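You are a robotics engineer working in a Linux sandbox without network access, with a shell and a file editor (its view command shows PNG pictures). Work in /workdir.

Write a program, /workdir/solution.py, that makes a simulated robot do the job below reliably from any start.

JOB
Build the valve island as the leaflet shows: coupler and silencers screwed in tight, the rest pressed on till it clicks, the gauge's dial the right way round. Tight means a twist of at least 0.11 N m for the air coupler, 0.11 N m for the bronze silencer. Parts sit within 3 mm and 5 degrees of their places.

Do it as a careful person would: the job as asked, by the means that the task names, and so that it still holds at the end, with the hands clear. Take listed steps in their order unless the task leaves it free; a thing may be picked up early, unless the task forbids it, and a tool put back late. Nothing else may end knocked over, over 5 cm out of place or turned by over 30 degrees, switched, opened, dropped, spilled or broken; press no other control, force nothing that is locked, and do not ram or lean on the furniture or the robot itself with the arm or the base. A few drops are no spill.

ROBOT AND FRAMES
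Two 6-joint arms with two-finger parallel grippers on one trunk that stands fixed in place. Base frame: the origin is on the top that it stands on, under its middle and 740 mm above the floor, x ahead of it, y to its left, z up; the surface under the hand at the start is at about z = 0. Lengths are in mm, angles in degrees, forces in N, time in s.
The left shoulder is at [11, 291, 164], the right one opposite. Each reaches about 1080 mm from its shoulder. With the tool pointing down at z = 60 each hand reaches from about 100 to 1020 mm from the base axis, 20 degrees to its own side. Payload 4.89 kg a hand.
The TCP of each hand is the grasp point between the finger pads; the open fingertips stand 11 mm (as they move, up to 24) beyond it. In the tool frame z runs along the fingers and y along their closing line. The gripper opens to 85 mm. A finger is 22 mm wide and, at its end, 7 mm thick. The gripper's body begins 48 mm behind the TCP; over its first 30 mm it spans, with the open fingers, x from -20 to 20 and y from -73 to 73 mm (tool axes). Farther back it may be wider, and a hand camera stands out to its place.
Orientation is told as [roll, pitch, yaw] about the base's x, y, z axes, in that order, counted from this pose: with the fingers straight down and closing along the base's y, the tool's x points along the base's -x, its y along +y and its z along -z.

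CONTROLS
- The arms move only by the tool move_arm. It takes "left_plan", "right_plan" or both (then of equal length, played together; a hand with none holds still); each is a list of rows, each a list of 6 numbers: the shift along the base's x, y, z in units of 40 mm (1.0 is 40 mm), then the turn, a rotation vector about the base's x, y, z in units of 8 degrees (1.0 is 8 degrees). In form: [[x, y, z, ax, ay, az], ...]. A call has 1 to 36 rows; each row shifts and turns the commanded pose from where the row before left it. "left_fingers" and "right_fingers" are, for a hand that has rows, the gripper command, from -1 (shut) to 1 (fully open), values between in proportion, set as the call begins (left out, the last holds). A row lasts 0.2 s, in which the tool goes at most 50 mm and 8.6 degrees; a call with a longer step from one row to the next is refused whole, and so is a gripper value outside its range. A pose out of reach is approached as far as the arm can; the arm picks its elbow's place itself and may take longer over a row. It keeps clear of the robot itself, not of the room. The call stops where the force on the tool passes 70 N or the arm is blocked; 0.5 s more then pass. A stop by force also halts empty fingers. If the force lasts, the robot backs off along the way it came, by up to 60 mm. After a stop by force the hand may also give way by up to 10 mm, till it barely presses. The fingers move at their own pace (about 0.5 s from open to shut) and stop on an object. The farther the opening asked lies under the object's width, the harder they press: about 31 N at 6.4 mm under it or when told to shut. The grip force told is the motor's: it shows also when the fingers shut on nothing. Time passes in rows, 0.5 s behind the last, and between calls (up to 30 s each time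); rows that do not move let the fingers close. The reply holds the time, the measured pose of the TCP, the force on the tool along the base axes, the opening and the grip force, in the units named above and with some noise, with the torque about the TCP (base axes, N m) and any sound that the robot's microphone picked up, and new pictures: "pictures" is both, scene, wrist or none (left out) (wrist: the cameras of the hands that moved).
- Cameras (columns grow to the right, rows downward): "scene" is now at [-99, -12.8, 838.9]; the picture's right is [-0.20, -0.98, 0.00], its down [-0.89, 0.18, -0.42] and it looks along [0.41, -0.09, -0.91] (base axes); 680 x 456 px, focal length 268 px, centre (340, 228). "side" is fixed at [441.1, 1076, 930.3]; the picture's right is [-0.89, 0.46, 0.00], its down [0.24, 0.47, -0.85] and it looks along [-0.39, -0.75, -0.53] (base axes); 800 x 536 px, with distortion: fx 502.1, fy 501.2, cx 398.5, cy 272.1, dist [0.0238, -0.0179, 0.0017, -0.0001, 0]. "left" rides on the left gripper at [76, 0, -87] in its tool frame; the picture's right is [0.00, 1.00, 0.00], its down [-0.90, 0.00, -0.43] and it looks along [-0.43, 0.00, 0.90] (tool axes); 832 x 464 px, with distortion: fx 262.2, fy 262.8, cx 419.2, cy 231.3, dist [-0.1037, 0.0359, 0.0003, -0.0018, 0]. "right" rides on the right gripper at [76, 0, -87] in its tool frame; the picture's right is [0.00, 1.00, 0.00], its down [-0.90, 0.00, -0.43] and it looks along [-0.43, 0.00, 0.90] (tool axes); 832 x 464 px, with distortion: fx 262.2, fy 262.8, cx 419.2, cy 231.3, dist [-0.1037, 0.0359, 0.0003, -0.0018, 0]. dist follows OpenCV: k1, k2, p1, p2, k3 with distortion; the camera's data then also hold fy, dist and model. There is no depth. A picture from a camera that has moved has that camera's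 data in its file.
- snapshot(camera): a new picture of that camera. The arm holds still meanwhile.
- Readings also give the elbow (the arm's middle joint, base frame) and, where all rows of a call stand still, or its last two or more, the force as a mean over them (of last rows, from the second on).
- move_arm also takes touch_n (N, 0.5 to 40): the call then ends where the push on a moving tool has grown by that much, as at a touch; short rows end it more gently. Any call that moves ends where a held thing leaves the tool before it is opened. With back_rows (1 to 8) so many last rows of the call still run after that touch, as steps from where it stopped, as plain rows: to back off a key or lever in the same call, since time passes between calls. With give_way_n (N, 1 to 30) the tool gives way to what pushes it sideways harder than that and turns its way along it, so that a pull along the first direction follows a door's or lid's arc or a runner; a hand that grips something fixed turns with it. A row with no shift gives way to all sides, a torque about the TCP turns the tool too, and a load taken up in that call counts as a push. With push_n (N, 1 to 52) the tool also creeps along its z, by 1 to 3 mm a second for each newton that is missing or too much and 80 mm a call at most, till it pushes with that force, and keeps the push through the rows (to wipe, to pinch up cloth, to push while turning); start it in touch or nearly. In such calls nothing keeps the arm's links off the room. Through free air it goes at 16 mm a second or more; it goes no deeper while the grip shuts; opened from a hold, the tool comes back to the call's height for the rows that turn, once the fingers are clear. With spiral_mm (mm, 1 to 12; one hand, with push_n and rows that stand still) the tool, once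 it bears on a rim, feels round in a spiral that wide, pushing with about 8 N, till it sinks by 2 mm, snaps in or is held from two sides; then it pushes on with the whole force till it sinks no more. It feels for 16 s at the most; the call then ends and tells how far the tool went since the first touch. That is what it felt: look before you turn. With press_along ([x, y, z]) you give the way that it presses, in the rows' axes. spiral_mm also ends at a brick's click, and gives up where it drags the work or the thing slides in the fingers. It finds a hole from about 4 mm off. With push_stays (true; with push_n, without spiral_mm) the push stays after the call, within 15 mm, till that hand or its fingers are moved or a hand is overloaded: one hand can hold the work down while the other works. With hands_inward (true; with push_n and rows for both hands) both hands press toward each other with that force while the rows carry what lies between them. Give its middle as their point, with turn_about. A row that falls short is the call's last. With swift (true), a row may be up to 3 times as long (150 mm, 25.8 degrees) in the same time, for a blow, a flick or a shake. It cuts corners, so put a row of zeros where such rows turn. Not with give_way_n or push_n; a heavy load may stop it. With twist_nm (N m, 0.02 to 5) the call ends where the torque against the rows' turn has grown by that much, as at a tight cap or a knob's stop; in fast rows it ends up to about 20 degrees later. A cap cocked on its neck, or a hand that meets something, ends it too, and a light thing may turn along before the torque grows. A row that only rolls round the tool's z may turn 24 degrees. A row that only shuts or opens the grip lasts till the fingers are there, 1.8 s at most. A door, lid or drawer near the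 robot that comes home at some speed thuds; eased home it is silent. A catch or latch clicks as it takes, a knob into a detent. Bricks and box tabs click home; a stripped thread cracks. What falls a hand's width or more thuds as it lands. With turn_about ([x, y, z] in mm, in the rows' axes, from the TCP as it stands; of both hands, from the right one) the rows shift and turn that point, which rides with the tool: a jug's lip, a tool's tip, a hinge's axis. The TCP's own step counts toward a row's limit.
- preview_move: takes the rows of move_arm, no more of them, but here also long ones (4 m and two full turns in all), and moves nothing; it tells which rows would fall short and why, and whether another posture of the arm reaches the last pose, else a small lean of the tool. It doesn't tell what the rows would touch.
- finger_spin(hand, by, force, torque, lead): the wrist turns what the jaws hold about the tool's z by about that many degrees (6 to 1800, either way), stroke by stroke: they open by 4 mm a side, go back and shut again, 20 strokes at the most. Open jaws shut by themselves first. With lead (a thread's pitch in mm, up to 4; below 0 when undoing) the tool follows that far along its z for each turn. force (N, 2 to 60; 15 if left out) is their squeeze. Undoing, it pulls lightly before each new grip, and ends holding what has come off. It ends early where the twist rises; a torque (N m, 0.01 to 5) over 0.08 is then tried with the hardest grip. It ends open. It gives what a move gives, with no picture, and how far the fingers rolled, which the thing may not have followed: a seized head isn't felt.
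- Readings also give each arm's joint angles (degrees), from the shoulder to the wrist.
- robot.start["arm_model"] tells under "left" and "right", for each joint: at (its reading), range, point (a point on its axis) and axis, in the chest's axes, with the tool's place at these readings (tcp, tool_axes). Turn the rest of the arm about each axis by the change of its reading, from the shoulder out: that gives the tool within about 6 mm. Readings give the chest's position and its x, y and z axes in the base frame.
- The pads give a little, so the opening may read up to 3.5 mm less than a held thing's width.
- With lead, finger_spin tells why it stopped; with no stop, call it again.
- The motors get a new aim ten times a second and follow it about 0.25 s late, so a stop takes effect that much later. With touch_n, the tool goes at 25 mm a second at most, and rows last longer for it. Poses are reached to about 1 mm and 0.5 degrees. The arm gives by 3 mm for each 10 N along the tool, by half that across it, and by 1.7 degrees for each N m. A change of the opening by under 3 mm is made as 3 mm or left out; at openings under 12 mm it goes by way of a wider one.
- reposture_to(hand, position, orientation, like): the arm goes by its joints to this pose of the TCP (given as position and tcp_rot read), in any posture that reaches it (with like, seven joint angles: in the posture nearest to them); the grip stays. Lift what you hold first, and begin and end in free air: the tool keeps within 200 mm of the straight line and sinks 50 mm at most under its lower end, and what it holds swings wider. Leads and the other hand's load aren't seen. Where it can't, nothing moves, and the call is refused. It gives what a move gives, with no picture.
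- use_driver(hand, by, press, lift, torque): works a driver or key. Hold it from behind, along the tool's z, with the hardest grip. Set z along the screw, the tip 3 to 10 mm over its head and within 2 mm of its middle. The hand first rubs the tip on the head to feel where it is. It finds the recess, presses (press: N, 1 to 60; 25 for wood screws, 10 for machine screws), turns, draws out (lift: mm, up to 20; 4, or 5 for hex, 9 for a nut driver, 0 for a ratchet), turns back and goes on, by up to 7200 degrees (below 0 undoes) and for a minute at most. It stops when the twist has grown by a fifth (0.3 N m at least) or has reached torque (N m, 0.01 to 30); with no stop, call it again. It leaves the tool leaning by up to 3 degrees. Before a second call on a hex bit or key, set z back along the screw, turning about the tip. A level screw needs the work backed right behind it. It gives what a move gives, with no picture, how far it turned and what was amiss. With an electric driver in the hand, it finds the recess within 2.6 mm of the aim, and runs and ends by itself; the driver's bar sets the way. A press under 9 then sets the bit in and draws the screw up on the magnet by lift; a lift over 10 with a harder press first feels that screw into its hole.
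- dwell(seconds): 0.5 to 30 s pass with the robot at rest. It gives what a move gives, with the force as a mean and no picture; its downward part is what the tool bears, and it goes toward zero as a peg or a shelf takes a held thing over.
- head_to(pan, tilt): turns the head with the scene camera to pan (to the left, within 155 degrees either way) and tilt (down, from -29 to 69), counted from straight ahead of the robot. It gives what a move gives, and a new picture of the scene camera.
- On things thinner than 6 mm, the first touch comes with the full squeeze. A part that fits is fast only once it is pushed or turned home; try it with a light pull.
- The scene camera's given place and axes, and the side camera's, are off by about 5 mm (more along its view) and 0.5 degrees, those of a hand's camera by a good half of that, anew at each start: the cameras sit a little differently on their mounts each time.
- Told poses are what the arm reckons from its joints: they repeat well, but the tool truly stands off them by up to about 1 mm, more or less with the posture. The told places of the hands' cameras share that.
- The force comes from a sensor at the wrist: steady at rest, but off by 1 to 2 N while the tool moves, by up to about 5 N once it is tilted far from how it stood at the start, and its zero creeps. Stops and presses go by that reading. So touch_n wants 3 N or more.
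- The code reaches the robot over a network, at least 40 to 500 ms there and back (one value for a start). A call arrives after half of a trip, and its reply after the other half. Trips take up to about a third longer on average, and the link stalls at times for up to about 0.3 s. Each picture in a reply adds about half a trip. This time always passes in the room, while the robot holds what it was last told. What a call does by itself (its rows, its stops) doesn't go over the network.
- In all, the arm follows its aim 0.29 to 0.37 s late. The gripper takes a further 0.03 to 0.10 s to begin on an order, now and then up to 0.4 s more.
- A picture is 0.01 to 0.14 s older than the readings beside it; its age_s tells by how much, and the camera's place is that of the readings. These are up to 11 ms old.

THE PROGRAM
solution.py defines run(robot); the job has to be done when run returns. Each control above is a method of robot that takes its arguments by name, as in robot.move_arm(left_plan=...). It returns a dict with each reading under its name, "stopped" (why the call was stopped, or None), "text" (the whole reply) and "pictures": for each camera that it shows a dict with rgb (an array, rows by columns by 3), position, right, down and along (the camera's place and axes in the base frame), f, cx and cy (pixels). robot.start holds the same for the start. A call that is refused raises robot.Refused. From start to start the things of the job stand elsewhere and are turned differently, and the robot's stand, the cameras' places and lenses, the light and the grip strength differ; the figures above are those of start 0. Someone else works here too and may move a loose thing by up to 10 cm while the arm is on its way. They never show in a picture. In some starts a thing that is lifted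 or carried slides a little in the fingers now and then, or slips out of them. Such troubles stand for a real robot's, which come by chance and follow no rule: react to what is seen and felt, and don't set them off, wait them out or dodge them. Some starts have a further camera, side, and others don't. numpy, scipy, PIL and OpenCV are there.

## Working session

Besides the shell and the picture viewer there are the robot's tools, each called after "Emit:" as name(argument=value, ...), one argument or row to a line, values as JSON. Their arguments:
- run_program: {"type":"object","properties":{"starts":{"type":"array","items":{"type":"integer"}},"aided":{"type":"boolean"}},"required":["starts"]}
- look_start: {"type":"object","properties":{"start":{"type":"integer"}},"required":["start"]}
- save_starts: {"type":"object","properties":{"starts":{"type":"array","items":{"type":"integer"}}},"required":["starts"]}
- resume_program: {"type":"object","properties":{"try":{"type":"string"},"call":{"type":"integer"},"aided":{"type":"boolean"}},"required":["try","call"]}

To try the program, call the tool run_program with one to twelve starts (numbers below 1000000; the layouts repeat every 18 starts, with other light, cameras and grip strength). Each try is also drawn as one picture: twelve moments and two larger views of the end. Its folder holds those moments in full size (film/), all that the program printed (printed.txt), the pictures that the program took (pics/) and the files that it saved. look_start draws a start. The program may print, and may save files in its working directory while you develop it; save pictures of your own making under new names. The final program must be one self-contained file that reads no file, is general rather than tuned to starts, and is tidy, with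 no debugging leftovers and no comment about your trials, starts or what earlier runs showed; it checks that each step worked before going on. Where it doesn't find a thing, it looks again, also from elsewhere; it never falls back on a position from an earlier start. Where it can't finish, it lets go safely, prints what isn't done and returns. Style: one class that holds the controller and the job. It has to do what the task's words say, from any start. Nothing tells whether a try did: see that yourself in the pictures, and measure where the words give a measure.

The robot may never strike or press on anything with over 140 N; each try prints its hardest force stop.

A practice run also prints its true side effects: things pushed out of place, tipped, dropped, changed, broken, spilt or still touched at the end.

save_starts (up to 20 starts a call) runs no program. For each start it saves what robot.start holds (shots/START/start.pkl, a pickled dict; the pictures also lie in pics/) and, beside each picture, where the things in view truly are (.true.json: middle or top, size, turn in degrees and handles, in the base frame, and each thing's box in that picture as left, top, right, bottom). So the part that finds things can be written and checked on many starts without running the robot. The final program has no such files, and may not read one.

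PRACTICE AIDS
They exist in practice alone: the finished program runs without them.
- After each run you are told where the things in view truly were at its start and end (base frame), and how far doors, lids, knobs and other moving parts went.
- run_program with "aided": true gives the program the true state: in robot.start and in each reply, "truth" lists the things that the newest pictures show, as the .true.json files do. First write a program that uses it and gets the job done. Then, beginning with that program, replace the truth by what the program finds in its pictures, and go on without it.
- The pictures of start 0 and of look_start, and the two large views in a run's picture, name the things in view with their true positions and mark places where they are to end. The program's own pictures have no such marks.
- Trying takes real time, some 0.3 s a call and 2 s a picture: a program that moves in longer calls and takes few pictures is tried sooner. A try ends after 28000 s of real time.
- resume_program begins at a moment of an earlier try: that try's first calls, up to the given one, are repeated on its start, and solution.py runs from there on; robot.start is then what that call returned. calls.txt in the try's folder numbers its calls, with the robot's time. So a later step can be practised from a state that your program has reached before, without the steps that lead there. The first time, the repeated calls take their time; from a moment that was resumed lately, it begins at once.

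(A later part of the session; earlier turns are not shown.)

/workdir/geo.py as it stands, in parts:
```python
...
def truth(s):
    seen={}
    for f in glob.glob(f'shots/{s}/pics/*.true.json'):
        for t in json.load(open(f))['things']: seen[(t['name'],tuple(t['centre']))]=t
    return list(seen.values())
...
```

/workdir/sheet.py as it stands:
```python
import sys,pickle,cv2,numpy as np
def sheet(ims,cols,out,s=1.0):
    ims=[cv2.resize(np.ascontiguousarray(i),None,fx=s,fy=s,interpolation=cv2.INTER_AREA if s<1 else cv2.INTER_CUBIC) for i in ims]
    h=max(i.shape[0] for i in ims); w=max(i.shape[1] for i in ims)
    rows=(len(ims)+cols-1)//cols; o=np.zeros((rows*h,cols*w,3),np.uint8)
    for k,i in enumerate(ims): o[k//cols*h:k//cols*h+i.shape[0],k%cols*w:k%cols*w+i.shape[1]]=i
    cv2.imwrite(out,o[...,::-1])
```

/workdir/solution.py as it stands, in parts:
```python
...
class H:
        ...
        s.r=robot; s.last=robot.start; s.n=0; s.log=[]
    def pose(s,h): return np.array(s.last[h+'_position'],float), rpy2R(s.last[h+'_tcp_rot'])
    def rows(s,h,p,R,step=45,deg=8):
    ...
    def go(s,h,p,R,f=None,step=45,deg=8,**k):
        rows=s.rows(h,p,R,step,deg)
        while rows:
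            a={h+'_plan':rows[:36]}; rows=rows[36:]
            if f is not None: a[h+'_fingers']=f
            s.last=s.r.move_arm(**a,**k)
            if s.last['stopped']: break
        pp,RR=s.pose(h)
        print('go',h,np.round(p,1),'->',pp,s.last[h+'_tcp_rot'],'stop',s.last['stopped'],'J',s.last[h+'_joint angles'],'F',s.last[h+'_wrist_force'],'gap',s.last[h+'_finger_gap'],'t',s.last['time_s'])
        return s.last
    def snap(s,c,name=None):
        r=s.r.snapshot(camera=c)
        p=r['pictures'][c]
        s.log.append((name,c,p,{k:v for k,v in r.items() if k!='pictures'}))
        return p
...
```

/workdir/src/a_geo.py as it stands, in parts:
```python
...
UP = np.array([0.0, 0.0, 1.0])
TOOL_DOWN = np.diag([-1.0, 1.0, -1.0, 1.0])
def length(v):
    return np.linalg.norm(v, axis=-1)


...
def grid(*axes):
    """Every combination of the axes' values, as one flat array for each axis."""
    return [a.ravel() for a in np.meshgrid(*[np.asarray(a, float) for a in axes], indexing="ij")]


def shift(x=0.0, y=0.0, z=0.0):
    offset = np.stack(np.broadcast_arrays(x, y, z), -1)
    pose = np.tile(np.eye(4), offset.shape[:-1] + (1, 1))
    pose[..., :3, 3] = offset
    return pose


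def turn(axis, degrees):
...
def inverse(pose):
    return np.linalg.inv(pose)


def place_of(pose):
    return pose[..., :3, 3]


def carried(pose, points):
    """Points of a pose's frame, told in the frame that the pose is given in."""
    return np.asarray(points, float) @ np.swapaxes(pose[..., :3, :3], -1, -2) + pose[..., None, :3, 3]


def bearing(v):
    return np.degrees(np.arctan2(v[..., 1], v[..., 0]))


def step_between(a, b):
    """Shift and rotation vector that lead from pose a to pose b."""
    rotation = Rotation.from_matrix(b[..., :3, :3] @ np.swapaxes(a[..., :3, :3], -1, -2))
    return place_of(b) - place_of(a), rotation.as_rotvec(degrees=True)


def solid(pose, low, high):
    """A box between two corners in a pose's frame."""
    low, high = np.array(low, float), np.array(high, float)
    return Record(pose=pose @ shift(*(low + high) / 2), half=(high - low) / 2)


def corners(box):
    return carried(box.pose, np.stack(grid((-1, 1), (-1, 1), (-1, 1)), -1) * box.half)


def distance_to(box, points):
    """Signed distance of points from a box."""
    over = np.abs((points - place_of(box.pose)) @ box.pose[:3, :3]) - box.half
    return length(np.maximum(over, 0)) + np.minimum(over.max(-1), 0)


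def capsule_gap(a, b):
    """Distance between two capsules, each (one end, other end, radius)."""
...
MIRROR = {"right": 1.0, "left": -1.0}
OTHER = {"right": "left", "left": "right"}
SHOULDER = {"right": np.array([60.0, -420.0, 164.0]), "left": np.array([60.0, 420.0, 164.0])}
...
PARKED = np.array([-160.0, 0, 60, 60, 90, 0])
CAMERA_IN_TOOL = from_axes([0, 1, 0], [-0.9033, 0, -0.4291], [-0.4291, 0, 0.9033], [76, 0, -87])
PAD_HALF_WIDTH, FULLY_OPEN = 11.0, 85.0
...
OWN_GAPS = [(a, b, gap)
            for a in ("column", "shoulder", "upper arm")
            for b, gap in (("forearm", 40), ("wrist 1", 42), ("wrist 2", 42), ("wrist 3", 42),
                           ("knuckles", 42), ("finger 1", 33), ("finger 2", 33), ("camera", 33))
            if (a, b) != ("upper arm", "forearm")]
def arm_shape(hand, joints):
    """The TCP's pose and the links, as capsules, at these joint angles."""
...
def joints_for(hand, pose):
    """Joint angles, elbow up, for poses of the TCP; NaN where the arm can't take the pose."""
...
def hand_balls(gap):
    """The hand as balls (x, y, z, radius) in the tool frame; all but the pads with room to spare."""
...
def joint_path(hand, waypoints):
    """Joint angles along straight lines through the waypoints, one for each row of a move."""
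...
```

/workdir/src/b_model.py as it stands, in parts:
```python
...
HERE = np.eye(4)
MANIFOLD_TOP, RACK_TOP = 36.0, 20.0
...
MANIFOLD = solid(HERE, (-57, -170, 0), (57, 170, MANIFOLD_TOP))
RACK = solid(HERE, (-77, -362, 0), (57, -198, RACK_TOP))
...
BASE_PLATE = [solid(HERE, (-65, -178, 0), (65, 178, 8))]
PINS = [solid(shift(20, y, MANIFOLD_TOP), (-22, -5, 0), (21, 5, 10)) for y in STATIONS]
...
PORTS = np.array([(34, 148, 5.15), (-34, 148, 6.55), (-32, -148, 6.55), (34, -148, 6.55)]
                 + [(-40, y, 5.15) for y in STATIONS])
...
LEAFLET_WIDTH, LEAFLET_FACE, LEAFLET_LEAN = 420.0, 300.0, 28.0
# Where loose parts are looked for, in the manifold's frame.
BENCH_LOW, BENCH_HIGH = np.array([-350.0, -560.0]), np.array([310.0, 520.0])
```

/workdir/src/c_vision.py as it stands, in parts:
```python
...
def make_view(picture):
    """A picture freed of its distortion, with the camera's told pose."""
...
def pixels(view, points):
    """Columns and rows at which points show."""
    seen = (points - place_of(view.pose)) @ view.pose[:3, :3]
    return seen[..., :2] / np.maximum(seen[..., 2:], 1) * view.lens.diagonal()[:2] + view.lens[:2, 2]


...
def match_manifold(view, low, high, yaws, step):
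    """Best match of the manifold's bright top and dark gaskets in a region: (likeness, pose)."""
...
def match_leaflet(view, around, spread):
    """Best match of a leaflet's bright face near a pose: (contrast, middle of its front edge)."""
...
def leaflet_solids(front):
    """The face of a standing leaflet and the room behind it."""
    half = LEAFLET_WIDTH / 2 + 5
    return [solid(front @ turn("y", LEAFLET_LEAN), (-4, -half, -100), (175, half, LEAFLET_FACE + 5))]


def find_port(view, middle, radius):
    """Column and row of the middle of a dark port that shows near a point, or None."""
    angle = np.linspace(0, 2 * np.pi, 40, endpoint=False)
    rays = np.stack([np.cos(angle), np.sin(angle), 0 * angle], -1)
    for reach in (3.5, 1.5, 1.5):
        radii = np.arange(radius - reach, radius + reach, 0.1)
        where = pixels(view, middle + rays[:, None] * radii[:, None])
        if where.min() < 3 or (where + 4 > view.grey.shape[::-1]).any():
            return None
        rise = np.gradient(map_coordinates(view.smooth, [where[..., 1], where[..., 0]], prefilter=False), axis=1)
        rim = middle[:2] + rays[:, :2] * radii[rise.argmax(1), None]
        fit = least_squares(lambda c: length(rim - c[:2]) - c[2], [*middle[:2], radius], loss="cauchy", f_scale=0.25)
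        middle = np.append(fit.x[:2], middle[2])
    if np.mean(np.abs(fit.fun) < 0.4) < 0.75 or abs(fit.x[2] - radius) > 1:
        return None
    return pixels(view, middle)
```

```bash
cd /workdir/src && python - <<'EOF'
s=open('b_model.py').read()
s=s.replace('''# Where loose parts''','''# Kept out of: the wall behind the bench and the work places at either side.
SURROUNDINGS = [solid(HERE, (425, -1500, 0), (600, 1500, 1500)), solid(HERE, (-400, 570, 0), (450, 1200, 200)),
                solid(HERE, (175, 510, 0), (450, 1200, 280)), solid(HERE, (-400, -1400, 0), (450, -720, 130))]
# Where loose parts''')
open('b_model.py','w').write(s)
s=open('c_vision.py').read()
s=s.replace('''        rise = np.gradient(map_coordinates(view.smooth, [where[..., 1], where[..., 0]], prefilter=False), axis=1)
''','''        rise = np.gradient(map_coordinates(view.grey, [where[..., 1], where[..., 0]], prefilter=False), axis=1)
''')
open('c_vision.py','w').write(s)
EOF
cat > d_ctrl.py <<'EOF'
# ---------------------------------------------------------------------------------------------
# The controller and the job
# ---------------------------------------------------------------------------------------------

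class ValveIslandBuilder:
    """Moves the arms, keeps track of the bench and builds the island."""

    def __init__(self, robot):
        self.robot = robot
        self.state = robot.start
        self.random = np.random.default_rng(0)
        self.mount = {hand: np.eye(4) for hand in MIRROR}
        self.manifold = None
        self.furniture = []
        self.strangers = []
        self.parts = []
        self.out = set(MIRROR)
        self.load = None

    # ----- readings and plain moves -----

    def tool(self, hand):
        pose = shift(*self.state[hand + "_position"])
        pose[:3, :3] = Rotation.from_euler("xyz", self.state[hand + "_tcp_rot"], degrees=True).as_matrix()
        return pose @ TOOL_DOWN

    def joints(self, hand):
        return np.delete(np.array(self.state[hand + "_joint angles"], float), 2)

    def gap(self, hand):
        return min(max(self.state[hand + "_finger_gap"], 0.0), FULLY_OPEN)

    def play(self, hand, rows, gap=None, **options):
        """Plays rows of shifts and turns; tells whether all of them ran."""
        rows = (np.asarray(rows, float) / [40, 40, 40, 8, 8, 8]).tolist()
        if gap is not None:
            options[hand + "_fingers"] = 2 * gap / FULLY_OPEN - 1
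        for first in range(0, len(rows), 36):
            self.state = self.robot.move_arm(**{hand + "_plan": rows[first:first + 36]}, **options)
            if self.state["stopped"] or any("out of reach" in key for key in self.state):
                return False
        return True

    def glide(self, hand, goal, stride=30.0, **options):
        """Goes straight to a pose."""
        moved, turned = step_between(self.tool(hand), goal)
        count = max(1, math.ceil(length(moved) / stride), math.ceil(length(turned) / 6))
        return self.play(hand, [np.append(moved, turned) / count] * count, **options)

    def settle(self, hand, goal):
        """Takes out what is left between the tool and a pose that it has gone to."""
        for _ in range(3):
            moved, turned = step_between(self.tool(hand), goal)
            if length(moved) < 0.3 and length(turned) < 0.3:
                break
            self.glide(hand, goal)

    def set_fingers(self, hand, gap):
        self.play(hand, np.zeros((3, 6)), gap=gap)

    # ----- keeping clear of things -----

    def obstacles(self, but=None):
        boxes = self.furniture + self.strangers
        for part in self.parts:
            if part is not but:
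                boxes = boxes + [solid(part.pose, low, high) for low, high in part.kind.boxes]
        return boxes

    def body(self, hand):
        """The other arm and the mast, as capsules."""
        head = np.radians(self.state["head pan, tilt"][0])
        facing = np.array([math.cos(head), math.sin(head), 0])
        mast = [(0 * UP, 80 * UP, 55), (80 * UP, 80 * UP + 70 * facing, 30), (90 * UP, 780 * UP - 150 * facing, 40)]
        other = self.joints(OTHER[hand]) if OTHER[hand] in self.out and self.manifold is None else PARKED
        return mast + list(arm_shape(OTHER[hand], other)[1].values())

    def clearance(self, hand, joints, gap, load=None, but=None):
        """For each set of joint angles: the room left to all things, and the lowest point's height."""
        room, lowest = np.full(len(joints), -1.0), np.full(len(joints), -1.0)
        valid = np.flatnonzero(np.isfinite(joints).all(-1))
        tool, links = arm_shape(hand, joints[valid])
        spare = [length((links["wrist 3"][0] - SHOULDER[hand])[:, :2]) - 125]
        spare += [capsule_gap(links[a], links[b]) - kept + 6 for a, b, kept in OWN_GAPS]
        spare += [capsule_gap(link, other) - 22 for other in self.body(hand) for link in list(links.values())[2:]]
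        free = np.min(spare, 0) > 6
        if not free.any():
            return room, lowest
        balls = hand_balls(gap) if load is None else np.concatenate([hand_balls(gap), load])
        points, radii = [carried(tool[free], balls[:, :3])], [balls[:, 3]]
        for name, count in (("upper arm", 6), ("forearm", 8), ("wrist 1", 4), ("wrist 2", 4), ("wrist 3", 3)):
            start, end, radius = links[name]
            points.append(np.linspace(start[free], end[free], count, axis=1))
            radii.append(np.full(count, radius + 10))
        points, radii = np.concatenate(points, 1), np.concatenate(radii)
        bottoms = points[..., 2] - radii
        nearest = np.full(bottoms.shape, 40.0)
        for box in self.obstacles(but):
            low, high = corners(box).min(0) - 40, corners(box).max(0) + 40
            near = np.nonzero((bottoms < high[2]) & (np.abs(points[..., 1] - (low[1] + high[1]) / 2)
                                                     < (high[1] - low[1]) / 2 + radii))
            nearest[near] = np.minimum(nearest[near], distance_to(box, points[near]) - radii[near[1]])
        room[valid[free]], lowest[valid[free]] = nearest.min(1), bottoms.min(1)
        return room, lowest

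    def route(self, hand, goal, gap):
        """The shortest free way to the goal's joint angles among a few by way of raised poses, or None."""
        start = self.joints(hand)

        def least(joints):
            return np.minimum(*self.clearance(hand, joints, gap, self.load))

        def vias(q):
            raised = joints_for(hand, shift(z=np.array([35, 80, 150, 250])) @ arm_shape(hand, q)[0])
            folded = [[q[0], 10, 100, 110, 90, q[5]], [q[0], 0, 90, 90, 90, q[5]], [q[0], 0, 60, 60, 90, q[5]]]
            return [q] + [via for via in np.concatenate([raised, folded]) if np.isfinite(via).all()]

        needed, known = np.clip(0.7 * least(np.array([start, goal])).min(), 1, 15), {}

        def is_free(a, b):
            key = (a.tobytes(), b.tobytes())
            if key not in known:
                room = least(np.linspace(a, b, 3 * len(joint_path(hand, [a, b]))))
                # A way that begins too near to something only has to get clear and stay so.
                first = np.argmax(room >= needed) if a is start else 0
                known[key] = a is b or (first <= 5 and (room[first:] >= needed).all())
            return known[key]

        ways = [(start, a, b, goal) for a in vias(start) for b in vias(goal)]
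        ways.sort(key=lambda way: length(np.diff(way, axis=0) * [1, 1, 1, 0.4, 0.4, 0.3]).sum())
        for way in ways:
            if all(is_free(way[k], way[k + 1]) for k in (0, 2, 1)):
                return [start] + [b for a, b in zip(way, way[1:]) if a is not b]
        return None

    def travel(self, hand, goal, gap=None):
        """Takes the arm through free air to the goal's joint angles; tells whether it got there."""
        if self.manifold is not None and OTHER[hand] in self.out and not self.park(OTHER[hand]):
            return False
        for _ in range(2):
            way = self.route(hand, goal, self.gap(hand) if gap is None else gap)
            if way is None:
                return False
            poses, _ = arm_shape(hand, joint_path(hand, way))
            self.out.add(hand)
            self.play(hand, np.concatenate(step_between(poses[:-1], poses[1:]), -1), gap=gap)
            if np.abs(self.joints(hand) - goal).max() < 4:
                return True
        return False

    def park(self, hand):
        """Swings an arm back, away from the bench."""
        if hand in self.out and self.travel(hand, PARKED):
            self.out.discard(hand)
        return hand not in self.out

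    def effort(self, hand, joints):
        """How far the arm has to go to each set of joint angles, a change of arms included."""
        if hand not in self.out:
            return np.full(len(joints), 260.0) + 0.3 * np.abs(joints[:, 5])
        return length((joints - self.joints(hand)) * [1, 1, 1, 0.5, 0.5, 0.5])

    # ----- looking -----

    def snapshot(self, hand):
        view = make_view(self.robot.snapshot(camera=hand)["pictures"][hand])
        view.pose = view.told @ self.mount[hand]
        return view

    def look_at(self, target, distance, hands=MIRROR, slant=(0.0, 0.0), yaw=None):
        """Takes a picture of a point from above, or as near to the wished slant and yaw as an arm gets."""
        around, tilt, roll, farther = grid(np.arange(0, 360, 45), (0, 12, 24, 36), np.arange(0, 360, 30), (0, 40))
        keep = (tilt > 0) | (around == 0)
        around, tilt, roll, farther = around[keep], tilt[keep], roll[keep], farther[keep]
        back = place_of(CAMERA_IN_TOOL)
        poses = (shift(*target) @ turn("z", around) @ turn("y", tilt) @ turn("z", roll - around) @ TOOL_DOWN
                 @ shift(-back[0], 0, -back[2] - distance - farther))
        cost = 10 * length(tilt[:, None] * turn("z", around)[:, :2, 0] - slant) + 2 * farther
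        if yaw is not None:
            cost = cost + 2 * np.abs((roll - yaw + 180) % 360 - 180)
        choices = []
        for hand in hands:
            joints = joints_for(hand, poses)
            free = np.minimum(*self.clearance(hand, joints, FULLY_OPEN)) > 14
            choices += zip(cost[free] + 0.6 * self.effort(hand, joints[free]), itertools.repeat(hand), joints[free])
        for _, hand, goal in sorted(choices, key=lambda choice: choice[0])[:6]:
            if self.travel(hand, goal, FULLY_OPEN):
                return self.snapshot(hand)
        return None

    def clear_the_view(self):
        """Parks both arms, keeping above anything that may stand on the bench."""
        for hand in MIRROR:
            self.glide(hand, shift(z=max(0.0, 400 - self.tool(hand)[2, 3])) @ self.tool(hand))
        self.furniture = [solid(HERE, (200, -1500, 0), (1500, 1500, 290))]
        return all([self.park(hand) for hand in MIRROR])

    def find_fixture(self):
        """Finds the manifold and the leaflet with the scene camera, turning the head where need be."""
        pan = self.state["head pan, tilt"][0]
        for pan, tilt in ((pan, 66), (0, 62), (-40, 62), (40, 62), (-20, 52), (20, 52)):
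            self.state = self.robot.head_to(pan=pan, tilt=tilt)
            view = make_view(self.state["pictures"]["scene"])
            likeness, pose = match_manifold(view, (60, -700), (640, 700), np.arange(-45, 46, 3), 4.0)
            if likeness > 0.6:
                middle, yaw = pose[:2, 3], bearing(pose[:3, 0])
                _, self.manifold = match_manifold(view, middle - 10, middle + 10, yaw + np.arange(-2, 2.1, 0.5), 2.0)
                _, front = match_leaflet(view, self.manifold @ shift(200), 180)
                self.leaflet = inverse(self.manifold) @ front
                self.furnish()
                return True
        return False

    def furnish(self):
        """Puts the fixed things where the manifold's place says that they are."""
        boxes = [MANIFOLD, RACK] + BASE_PLATE + PINS + SURROUNDINGS + leaflet_solids(self.leaflet)
        self.furniture = [Record(pose=self.manifold @ box.pose, half=box.half) for box in boxes]

    def calibrate(self, hand):
        """Finds how a hand's camera sits and where that arm has the manifold, from pictures of the ports."""
        ports = np.column_stack([PORTS[:, :2], np.full(len(PORTS), MANIFOLD_TOP)])
        views = []
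        for along, distance, slant, yaw in ((0, 250, (0, 0), 0), (90, 170, (0, 0), 0), (70, 200, (0, 24), 90),
                                            (0, 220, (-24, 0), 180), (-70, 200, (0, -24), -90), (-90, 170, (0, 0), 0)):
            target = carried(self.manifold, [[-10, along, MANIFOLD_TOP]])[0]
            views.append(self.look_at(target, distance, [hand], slant, yaw))
        views = [view for view in views if view is not None]

        def unpack(x):
            mount = shift(*x[:3])
            mount[:3, :3] = Rotation.from_rotvec(x[3:6], degrees=True).as_matrix()
            for view in views:
                view.pose = view.told @ mount
            return mount, shift(x[6], x[7], x[9]) @ turn("z", x[8])

        def errors(x):
            places = carried(unpack(x)[1], ports)
            return np.concatenate([pixels(view, places[k]) - seen for view, k, seen in sightings]
                                  + [x[:3] / 8, x[3:6], x[9:]])

        x = np.array([0, 0, 0, 0, 0, 0, *self.manifold[:2, 3], bearing(self.manifold[:3, 0]), 0])
        guesses = [match_manifold(view, x[6:8] - 30, x[6:8] + 30, x[8] + np.arange(-2, 3), 1.5) for view in views]
        guesses = [pose for _, pose in guesses]
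        for _ in range(3):
            sightings = [(view, k, find_port(view, place, PORTS[k, 2]))
                         for view, guess in zip(views, guesses) for k, place in enumerate(carried(guess, ports))]
            sightings = [sighting for sighting in sightings if sighting[2] is not None]
            if len(sightings) < 12:
                return False
            fit = least_squares(errors, x, loss="soft_l1", f_scale=0.5)
            x = fit.x
            self.mount[hand], self.manifold = unpack(x)
            guesses = [self.manifold] * len(views)
        print(hand, len(views), len(sightings), np.round(x, 2), np.median(np.abs(fit.fun)), fit.fun.std())
        self.furnish()
        return np.median(np.abs(fit.fun)) < 0.7

EOF
cat > x_survey.py <<'EOF'

def run(robot):
    import pickle,time
    np.set_printoptions(suppress=True,precision=2)
    b=ValveIslandBuilder(robot); log=[]
    snap=b.snapshot
    def logged(hand):
        r=robot.snapshot(camera=hand); p=r['pictures'][hand]
        v=make_view(p); v.pose=v.told@b.mount[hand]
        log.append(dict(hand=hand,pic={k:p[k] for k in p if k!='rgb'},jpg=cv2.imencode('.png',p['rgb'])[1],truth=r.get('truth'),joints={h:b.joints(h) for h in MIRROR},tag=tag[0],pan=b.state['head pan, tilt'][0]))
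        return v
    b.snapshot=logged; tag=['cal']
    print('park',b.clear_the_view(),b.state['time_s'])
    print('fixture',b.find_fixture(),b.manifold[:2,3],b.leaflet[:2,3],b.state['time_s'])
    man={}
    for hand in ('left','right'):
        tag[0]='cal'
        print('cal',b.calibrate(hand),b.state['time_s'],time.process_time()); man[hand]=b.manifold
        tag[0]='survey'
        ys=(400,135) if hand=='left' else (-135,-400)
        for k,y in enumerate(ys):
            for x in (-210,0,190)[::1 if k else -1]:
                t=carried(b.manifold,[[x,y,0]])[0]
                v=b.look_at(t,310,[hand]) or (b.look_at(t,310) if hand=='right' else None)
                print('survey',x,y,None if v is None else (v.pose[:3,3],b.out),b.state['time_s'],b.state['stopped'])
    tag[0]='close'
    things={}
    for l in log:
        for t in l['truth']: things[tuple(t['centre'])]=t
    things=[t for t in things.values() if any(n in t['name'] for n in('coupler','silencer','fitting','gauge','solenoid'))]
    for t in sorted(things,key=lambda t:t['centre'][1]):
        for slant in ((0,0),(-24,0)):
            v=b.look_at(np.array(t['centre'])*[1,1,0],175,slant=slant)
            print('close',t['name'],t['centre'],None if v is None else (v.pose[:3,3],b.out),b.state['time_s'],b.state['stopped'])
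    pickle.dump(dict(log=log,mount=b.mount,man=man,leaflet=b.leaflet,things=things),open('data.pkl','wb'))
    print('cpu',time.process_time())
EOF
cd /workdir && cat > build.sh <<'EOF'
#!/bin/bash
cd /workdir/src; cat a_geo.py b_model.py c_vision.py d_ctrl.py $(ls e_job.py 2>/dev/null) "$@" > ../solution.py; python -m py_compile ../solution.py
EOF
chmod +x build.sh; ./build.sh x_survey.py; df -h /workdir | tail -1
```

```text
/dev/vda        252G  1.7G   80G   3% /
```

Emit:
run_program(
  starts=[0,11],
  aided=true,
)

```text
start 0: the program crashed; ended at 7 s after 3 calls; force stops 0; side effects: none; picture: runs/009_start0/film.png
truly, at the start (base frame, mm): air coupler middle [323.0, -284.0, 11.0], turned -114.0 degrees; bronze silencer middle [362.0, -370.0, 34.0], turned 90.0 degrees; bronze silencer middle [416.0, -442.0, 10.0], turned -100.0 degrees; orange solenoid valve middle [469.0, 284.0, 12.0], turned 149.0 degrees; blue solenoid valve middle [173.0, 204.0, 12.0], turned -28.0 degrees; green solenoid valve middle [198.0, 305.0, 12.0], turned -121.0 degrees; blue solenoid valve middle [297.0, 220.0, 12.0], turned 127.0 degrees; green solenoid valve middle [436.0, 116.0, 12.0], turned 88.0 degrees; push-in fitting middle [452.0, -46.0, 8.0], turned -101.0 degrees; push-in fitting middle [424.0, -262.0, 8.0], turned -7.0 degrees; push-in fitting middle [480.0, -349.0, 8.0], turned -180.0 degrees; push-in fitting middle [160.0, -204.0, 8.0], turned -142.0 degrees; push-in fitting middle [349.0, -506.0, 8.0], turned 113.0 degrees; pressure gauge middle [300.0, -417.0, 28.0], turned -90.0 degrees; leaflet middle [618.0, -62.0, 133.0], turned -88.0 degrees
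truly, at the end (base frame, mm): air coupler middle [323.0, -284.0, 11.0], turned -114.0 degrees; bronze silencer middle [362.0, -370.0, 34.0], turned 90.0 degrees; bronze silencer middle [416.0, -442.0, 10.0], turned -100.0 degrees; orange solenoid valve middle [469.0, 284.0, 12.0], turned 149.0 degrees; blue solenoid valve middle [173.0, 204.0, 12.0], turned -28.0 degrees; green solenoid valve middle [198.0, 305.0, 12.0], turned -121.0 degrees; blue solenoid valve middle [297.0, 220.0, 12.0], turned 127.0 degrees; green solenoid valve middle [436.0, 116.0, 12.0], turned 88.0 degrees; push-in fitting middle [452.0, -46.0, 8.0], turned -101.0 degrees; push-in fitting middle [424.0, -262.0, 8.0], turned -7.0 degrees; push-in fitting middle [480.0, -349.0, 8.0], turned -180.0 degrees; push-in fitting middle [160.0, -204.0, 8.0], turned -142.0 degrees; push-in fitting middle [349.0, -506.0, 8.0], turned 113.0 degrees; pressure gauge middle [300.0, -417.0, 28.0], turned -90.0 degrees; leaflet middle [618.0, -62.0, 133.0], turned -88.0 degrees
                       ~~~~~~~~~^^^^^^^^^^^^^
  File "solution.py", line 494, in park
    if hand in self.out and self.travel(hand, PARKED):
                            ~~~~~~~~~~~^^^^^^^^^^^^^^
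  File "solution.py", line 479, in travel
    if self.manifold is not None and OTHER[hand] in self.out and not self.park(OTHER[hand]):
                                                                     ~~~~~~~~~^^^^^^^^^^^^^
  File "solution.py", line 494, in park
    if hand in self.out and self.travel(hand, PARKED):
                            ~~~~~~~~~~~^^^^^^^^^^^^^^
  File "solution.py", line 479, in travel
    if self.manifold is not None and OTHER[hand] in self.out and not self.park(OTHER[hand]):
                                                                     ~~~~~~~~~^^^^^^^^^^^^^
  File "solution.py", line 494, in park
    if hand in self.out and self.travel(hand, PARKED):
                            ~~~~~~~~~~~^^^^^^^^^^^^^^
  File "solution.py", line 479, in travel
    if self.manifold is not None and OTHER[hand] in self.out and not self.park(OTHER[hand]):
                                                                     ~~~~~~~~~^^^^^^^^^^^^^
  File "solution.py", line 494, in park
    if hand in self.out and self.travel(hand, PARKED):
                            ~~~~~~~~~~~^^^^^^^^^^^^^^
  File "solution.py", line 479, in travel
    if self.manifold is not None and OTHER[hand] in self.out and not self.park(OTHER[hand]):
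                                                                     ~~~~~~~~~^^^^^^^^^^^^^
  File "solution.py", line 494, in park
    if hand in self.out and self.travel(hand, PARKED):
                            ~~~~~~~~~~~^^^^^^^^^^^^^^
  File "solution.py", line 479, in travel
    if self.manifold is not None and OTHER[hand] in self.out and not self.park(OTHER[hand]):
                                                                     ~~~~~~~~~^^^^^^^^^^^^^
  File "solution.py", line 494, in park
    if hand in self.out and self.travel(hand, PARKED):
                            ~~~~~~~~~~~^^^^^^^^^^^^^^
  File "solution.py", line 479, in travel
    if self.manifold is not None and OTHER[hand] in self.out and not self.park(OTHER[hand]):
                                                                     ~~~~~~~~~^^^^^^^^^^^^^
  File "solution.py", line 494, in park
    if hand in self.out and self.travel(hand, PARKED):
                            ~~~~~~~~~~~^^^^^^^^^^^^^^
RecursionError: maximum recursion depth exceeded

start 11: the program crashed; ended at 15 s after 8 calls; force stops 0; side effects: none; picture: runs/009_start11/film.png
truly, at the start (base frame, mm): air coupler middle [371.0, -702.0, 11.0], turned -21.0 degrees; bronze silencer middle [365.0, -749.0, 10.0], turned -1.0 degrees; bronze silencer middle [338.0, -841.0, 10.0], turned -57.0 degrees; orange solenoid valve middle [201.0, -184.0, 12.0], turned 163.0 degrees; blue solenoid valve middle [26.0, -218.0, 12.0], turned -9.0 degrees; green solenoid valve middle [74.0, -108.0, 12.0], turned -127.0 degrees; blue solenoid valve middle [298.0, -148.0, 26.0], turned -72.0 degrees; green solenoid valve middle [385.0, -250.0, 12.0], turned 155.0 degrees; push-in fitting middle [450.0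, -714.0, 8.0], turned -83.0 degrees; push-in fitting middle [314.0, -900.0, 8.0], turned 139.0 degrees; push-in fitting middle [371.0, -354.0, 8.0], turned -18.0 degrees; push-in fitting middle [423.0, -846.0, 8.0], turned -79.0 degrees; pressure gauge middle [250.0, -767.0, 28.0], turned -90.0 degrees; leaflet middle [552.0, -427.0, 133.0], turned -91.0 degrees; thumb nut middle [260.0, 202.0, 151.0], turned -90.0 degrees; burnt punch middle [230.0, 55.0, 35.0], turned 90.0 degrees
truly, at the end (base frame, mm): air coupler middle [371.0, -702.0, 11.0], turned -21.0 degrees; bronze silencer middle [365.0, -749.0, 10.0], turned -1.0 degrees; bronze silencer middle [338.0, -841.0, 10.0], turned -57.0 degrees; orange solenoid valve middle [201.0, -184.0, 12.0], turned 163.0 degrees; blue solenoid valve middle [26.0, -218.0, 12.0], turned -9.0 degrees; green solenoid valve middle [74.0, -108.0, 12.0], turned -127.0 degrees; blue solenoid valve middle [298.0, -148.0, 26.0], turned -72.0 degrees; green solenoid valve middle [385.0, -250.0, 12.0], turned 155.0 degrees; push-in fitting middle [450.0, -714.0, 8.0], turned -83.0 degrees; push-in fitting middle [314.0, -900.0, 8.0], turned 139.0 degrees; push-in fitting middle [371.0, -354.0, 8.0], turned -18.0 degrees; push-in fitting middle [423.0, -846.0, 8.0], turned -79.0 degrees; pressure gauge middle [250.0, -767.0, 28.0], turned -90.0 degrees; leaflet middle [552.0, -427.0, 133.0], turned -91.0 degrees; thumb nut middle [260.0, 202.0, 151.0], turned -90.0 degrees; burnt punch middle [230.0, 55.0, 35.0], turned 90.0 degrees
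park False 2.8
Traceback (most recent call last):
  File "solution.py", line 612, in run
    print('fixture',b.find_fixture(),b.manifold[:2,3],b.leaflet[:2,3],b.state['time_s'])
                                     ~~~~~~~~~~^^^^^^
TypeError: 'NoneType' object is not subscriptable
```

```bash
cd /workdir/src && python - <<'EOF'
s=open('d_ctrl.py').read()
s=s.replace('''        if self.manifold is not None and OTHER[hand] in self.out and not self.park(OTHER[hand]):
            return False
''','''        if goal is not PARKED and not self.park(OTHER[hand]):
            return False
''')
s=s.replace("solid(HERE, (200, -1500, 0), (1500, 1500, 290))","solid(HERE, (200, -1500, 0), (1500, 1500, 80)), solid(HERE, (420, -1500, 0), (1500, 1500, 290))")
s=s.replace('''        self.furniture = [solid(HERE, (200, -1500, 0), (1500, 1500, 80)), solid(HERE, (420, -1500, 0), (1500, 1500, 290))]
''','''        self.furniture = [solid(HERE, (420, -1500, 0), (1500, 1500, 290))]
''')
s=s.replace('''        return all([self.park(hand) for hand in MIRROR])
''','''        return all(self.park(hand) for hand in sorted(MIRROR, key=lambda hand: MIRROR[hand] * self.tool(hand)[1, 3]))
''')
open('d_ctrl.py','w').write(s)
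EOF
cd /workdir && cat > mock.py <<'EOF'
import geo,copy
class Mock:
    class Refused(Exception): pass
    def __init__(s,n):
        s.start=geo.start(n); s.st={k:v for k,v in s.start.items() if k not in('pictures','text','arm_model')}; s.short=0
        s.T={h:arm_shape(h,np.delete(s.start[h+'_joint angles'],2))[0] for h in MIRROR}
    def move_arm(s,**k):
        s.st={a:b for a,b in s.st.items() if 'reach' not in a}; s.st['stopped']=None
        for h in MIRROR:
            if h+'_plan' not in k: continue
            assert 1<=len(k[h+'_plan'])<=36
            for r in k[h+'_plan']:
                d=np.array(r[:3])*40; w=np.array(r[3:])*8; assert length(d)<=50 and length(w)<=8.6,(d,w)
                T=s.T[h].copy(); T[:3,3]+=d; T[:3,:3]=Rotation.from_rotvec(w,degrees=True).as_matrix()@T[:3,:3]
                s.T[h]=T; s.st['time_s']+=0.2
            lo,hi=JOINT_LOW.copy(),JOINT_HIGH.copy(); JOINT_LOW[:]-=2; JOINT_HIGH[:]+=2
            q=joints_for(h,s.T[h]); JOINT_LOW[:]=lo; JOINT_HIGH[:]=hi
            if np.isnan(q).any(): s.st['out of reach']=1; s.short+=1; print('SHORT',h,s.T[h][:3,3]); continue
            s.st[h+'_joint angles']=list(np.insert(q,2,0)); s.st[h+'_position']=list(s.T[h][:3,3])
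            s.st[h+'_tcp_rot']=list(Rotation.from_matrix((s.T[h]@TOOL_DOWN)[:3,:3]).as_euler('xyz',degrees=True))
            if h+'_fingers' in k: s.st[h+'_finger_gap']=(k[h+'_fingers']+1)*42.5
        s.st['time_s']+=0.9
        return dict(s.st)
MAN={0:(310,-90),1:(310,10),2:(310,10),3:(310,10),4:(310,-90),5:(310,10),6:(260,-40),7:(260,-240),8:(310,-90),9:(310,10),10:(310,-90),11:(260,-440),12:(260,-440),13:(310,10),14:(310,-90),15:(310,-90),16:(310,10),17:(310,-90)}
EOF
cat > t3.py <<'EOF'
for f in 'src/a_geo src/b_model src/c_vision src/d_ctrl mock'.split(): exec(open(f'{f}.py').read())
import time,sys
np.set_printoptions(suppress=True,precision=0,linewidth=200)
for s in map(int,sys.argv[1:]):
    m=Mock(s); b=ValveIslandBuilder(m); t=time.time()
    print(s,b.clear_the_view(),b.state['time_s'],time.time()-t)
    L=[x for x in geo.truth(s) if x['name']=='leaflet'][0]
    b.manifold=shift(*MAN[s]); b.leaflet=inverse(b.manifold)@shift(*L['centre'][:2])@turn('z',L['yaw']+90)@shift(-96); b.furnish()
    b.snapshot=lambda h:(h,(b.tool(h)@CAMERA_IN_TOOL)[:3,3],b.joints(h),round(b.state['time_s']))
    for h in ('left','right'):
        for along, distance, slant, yaw in ((0, 250, (0, 0), 0), (90, 170, (0, 0), 0), (70, 200, (0, 24), 90),(0, 220, (-24, 0), 180), (-70, 200, (0, -24), -90), (-90, 170, (0, 0), 0)):
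            print('  ',along,b.look_at(carried(b.manifold, [[-10, along, MANIFOLD_TOP]])[0],distance,[h],slant,yaw),round(time.time()-t,1))
    for y in (-400,-135,135,400):
        for x in (-210,0,190):
            p=carried(b.manifold,[[x,y,0]])[0]; print('  ',p,b.look_at(p,310),round(time.time()-t,1))
EOF
python t3.py 0 11
```

```text
0 True 19.69999999999997 0.0580744743347168
   0 None 1.5
   90 None 2.8
   70 None 4.2
   0 None 5.8
   -70 None 7.1
   -90 None 8.8
   0 ('right', array([300., -90., 286.]), array([ 29.,  -4., 116., 112.,  90.,  29.]), 29) 8.9
   90 ('right', array([300.,  -0., 206.]), array([ 38.,  11., 113., 124.,  90.,  38.]), 30) 8.9
   70 ('right', array([300.,  61., 219.]), array([ 57.,  28.,  88.,  96., 103., -31.]), 34) 9.0
   0 ('right', array([211., -90., 237.]), array([  63.,  -13.,  143.,  141.,  111., -119.]), 37) 9.1
   -70 ('right', array([ 300., -241.,  219.]), array([-22., -36., 150., 104.,  68.,  66.]), 45) 9.2
   -90 ('right', array([ 300., -180.,  206.]), array([ 17.,  -6., 131., 125.,  90.,  17.]), 48) 9.3
   [ 100. -490.    0.] ('right', array([ 164., -490.,  303.]), array([-64., -46., 137.,  86., 101., -34.]), 52) 9.3
   [ 310. -490.    0.] ('right', array([ 310., -490.,  310.]), array([-50., -27., 129., 101.,  90.,  10.]), 54) 9.4
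   [ 500. -490.    0.] ('right', array([ 500., -490.,  310.]), array([-35.,  -4., 112., 108.,  90.,  55.]), 56) 9.5
   [ 100. -225.    0.] ('right', array([ 100., -225.,  310.]), array([ 11., -56., 137.,  81.,  90.,  41.]), 59) 9.6
   [ 310. -225.    0.] ('right', array([ 310., -225.,  310.]), array([ -1., -28., 129., 101.,  90.,  59.]), 61) 9.7
   [ 500. -225.    0.] ('right', array([ 500., -225.,  310.]), array([ -2.,  -5., 113., 108.,  90.,  88.]), 63) 9.8
   [100.  45.   0.] ('right', array([100.,  45., 310.]), array([ 58.,  -7., 115., 108.,  90.,  88.]), 66) 9.9
   [310.  45.   0.] ('right', array([310.,  45., 310.]), array([ 38.,   0., 108., 108.,  90.,  98.]), 68) 10.0
   [500.  45.   0.] ('right', array([500.,  45., 310.]), array([ 28.,  13.,  94., 107.,  90., 118.]), 69) 10.1
   [100. 310.   0.] ('right', array([100., 310., 310.]), array([ 72.,  24.,  79., 103.,  90., 132.]), 72) 10.2
   [310. 310.   0.] ('right', array([310., 310., 310.]), array([ 58.,  28.,  72., 101.,  90., 148.]), 74) 10.3
   [500. 310.   0.] ('right', array([500., 310., 310.]), array([ 49.,  40.,  54.,  94.,  90., 169.]), 76) 10.4
11 True 19.69999999999997 0.06240105628967285
   0 None 0.1
   90 None 0.1
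   70 None 0.1
   0 None 0.1
   -70 None 0.2
   -90 None 0.2
   0 ('right', array([ 250., -440.,  286.]), array([-34., -37., 136.,  99.,  90., -34.]), 25) 0.2
   90 ('right', array([ 250., -350.,  206.]), array([-14., -30., 146., 116.,  90., -14.]), 27) 0.3
   70 ('right', array([ 250., -289.,  219.]), array([ 30., -17., 141., 111., 111., -58.]), 30) 0.4
   0 ('right', array([ 187., -377.,  237.]), array([  8., -53., 154., 116., 109., -54.]), 32) 0.4
   -70 ('right', array([ 250., -591.,  219.]), array([-80., -12., 135.,  99.,  86.,   9.]), 37) 0.5
   -90 ('right', array([ 250., -530.,  206.]), array([-50., -27., 145., 118.,  90., -50.]), 41) 0.6
   [  50. -840.    0.] ('right', array([  50., -840.,  310.]), array([-99., -10., 117., 108.,  90., -99.]), 43) 0.6
   [ 260. -840.    0.] ('right', array([ 260., -840.,  310.]), array([ -72.,   -4.,  112.,  108.,   90., -102.]), 45) 0.7
   [ 450. -840.    0.] ('right', array([ 450., -840.,  310.]), array([ -54.,    9.,   99.,  108.,   90., -114.]), 47) 0.8
   [  50. -575.    0.] ('right', array([  50., -575.,  310.]), array([-116.,  -53.,  136.,   83.,   90.,  -86.]), 51) 0.9
   [ 260. -575.    0.] ('right', array([ 260., -575.,  310.]), array([ -60.,  -49.,  136.,   86.,   90., -150.]), 55) 1.0
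   [ 450. -575.    0.] ('right', array([ 450., -575.,  310.]), array([ -36.,  -19.,  124.,  105.,   90., -156.]), 57) 1.1
   [  50. -305.    0.] ('right', array([  50., -305.,  310.]), array([ 34., -58., 137.,  79.,  90., -26.]), 61) 1.2
   [ 260. -305.    0.] ('right', array([ 260., -305.,  310.]), array([ 11., -31., 130.,  99.,  90., -49.]), 63) 1.3
   [ 450. -305.    0.] ('right', array([ 450., -305.,  310.]), array([  8.,  -8., 116., 108.,  90., -82.]), 65) 1.4
   [ 50. -40.   0.] ('right', array([ 50., -40., 310.]), array([ 64., -10., 117., 107.,  90.,  34.]), 68) 1.5
   [260. -40.   0.] ('right', array([260., -40., 310.]), array([ 37.,  -3., 111., 108.,  90.,  37.]), 70) 1.6
   [450. -40.   0.] ('right', array([450., -40., 310.]), array([ 23.,  11.,  96., 107.,  90.,  53.]), 72) 1.8
```

```bash
cd /workdir && python -c "
from geo import *
from sheet import sheet
ims=[start(s)['pictures']['scene']['rgb'] for s in (7,11,12,10)]
for s in (7,11,12,1):
    p=start(s)['pictures']; ims.append(p['left']['rgb'])
sheet(ims,2,'v/a.png')
"
```

```text
(no output)
```

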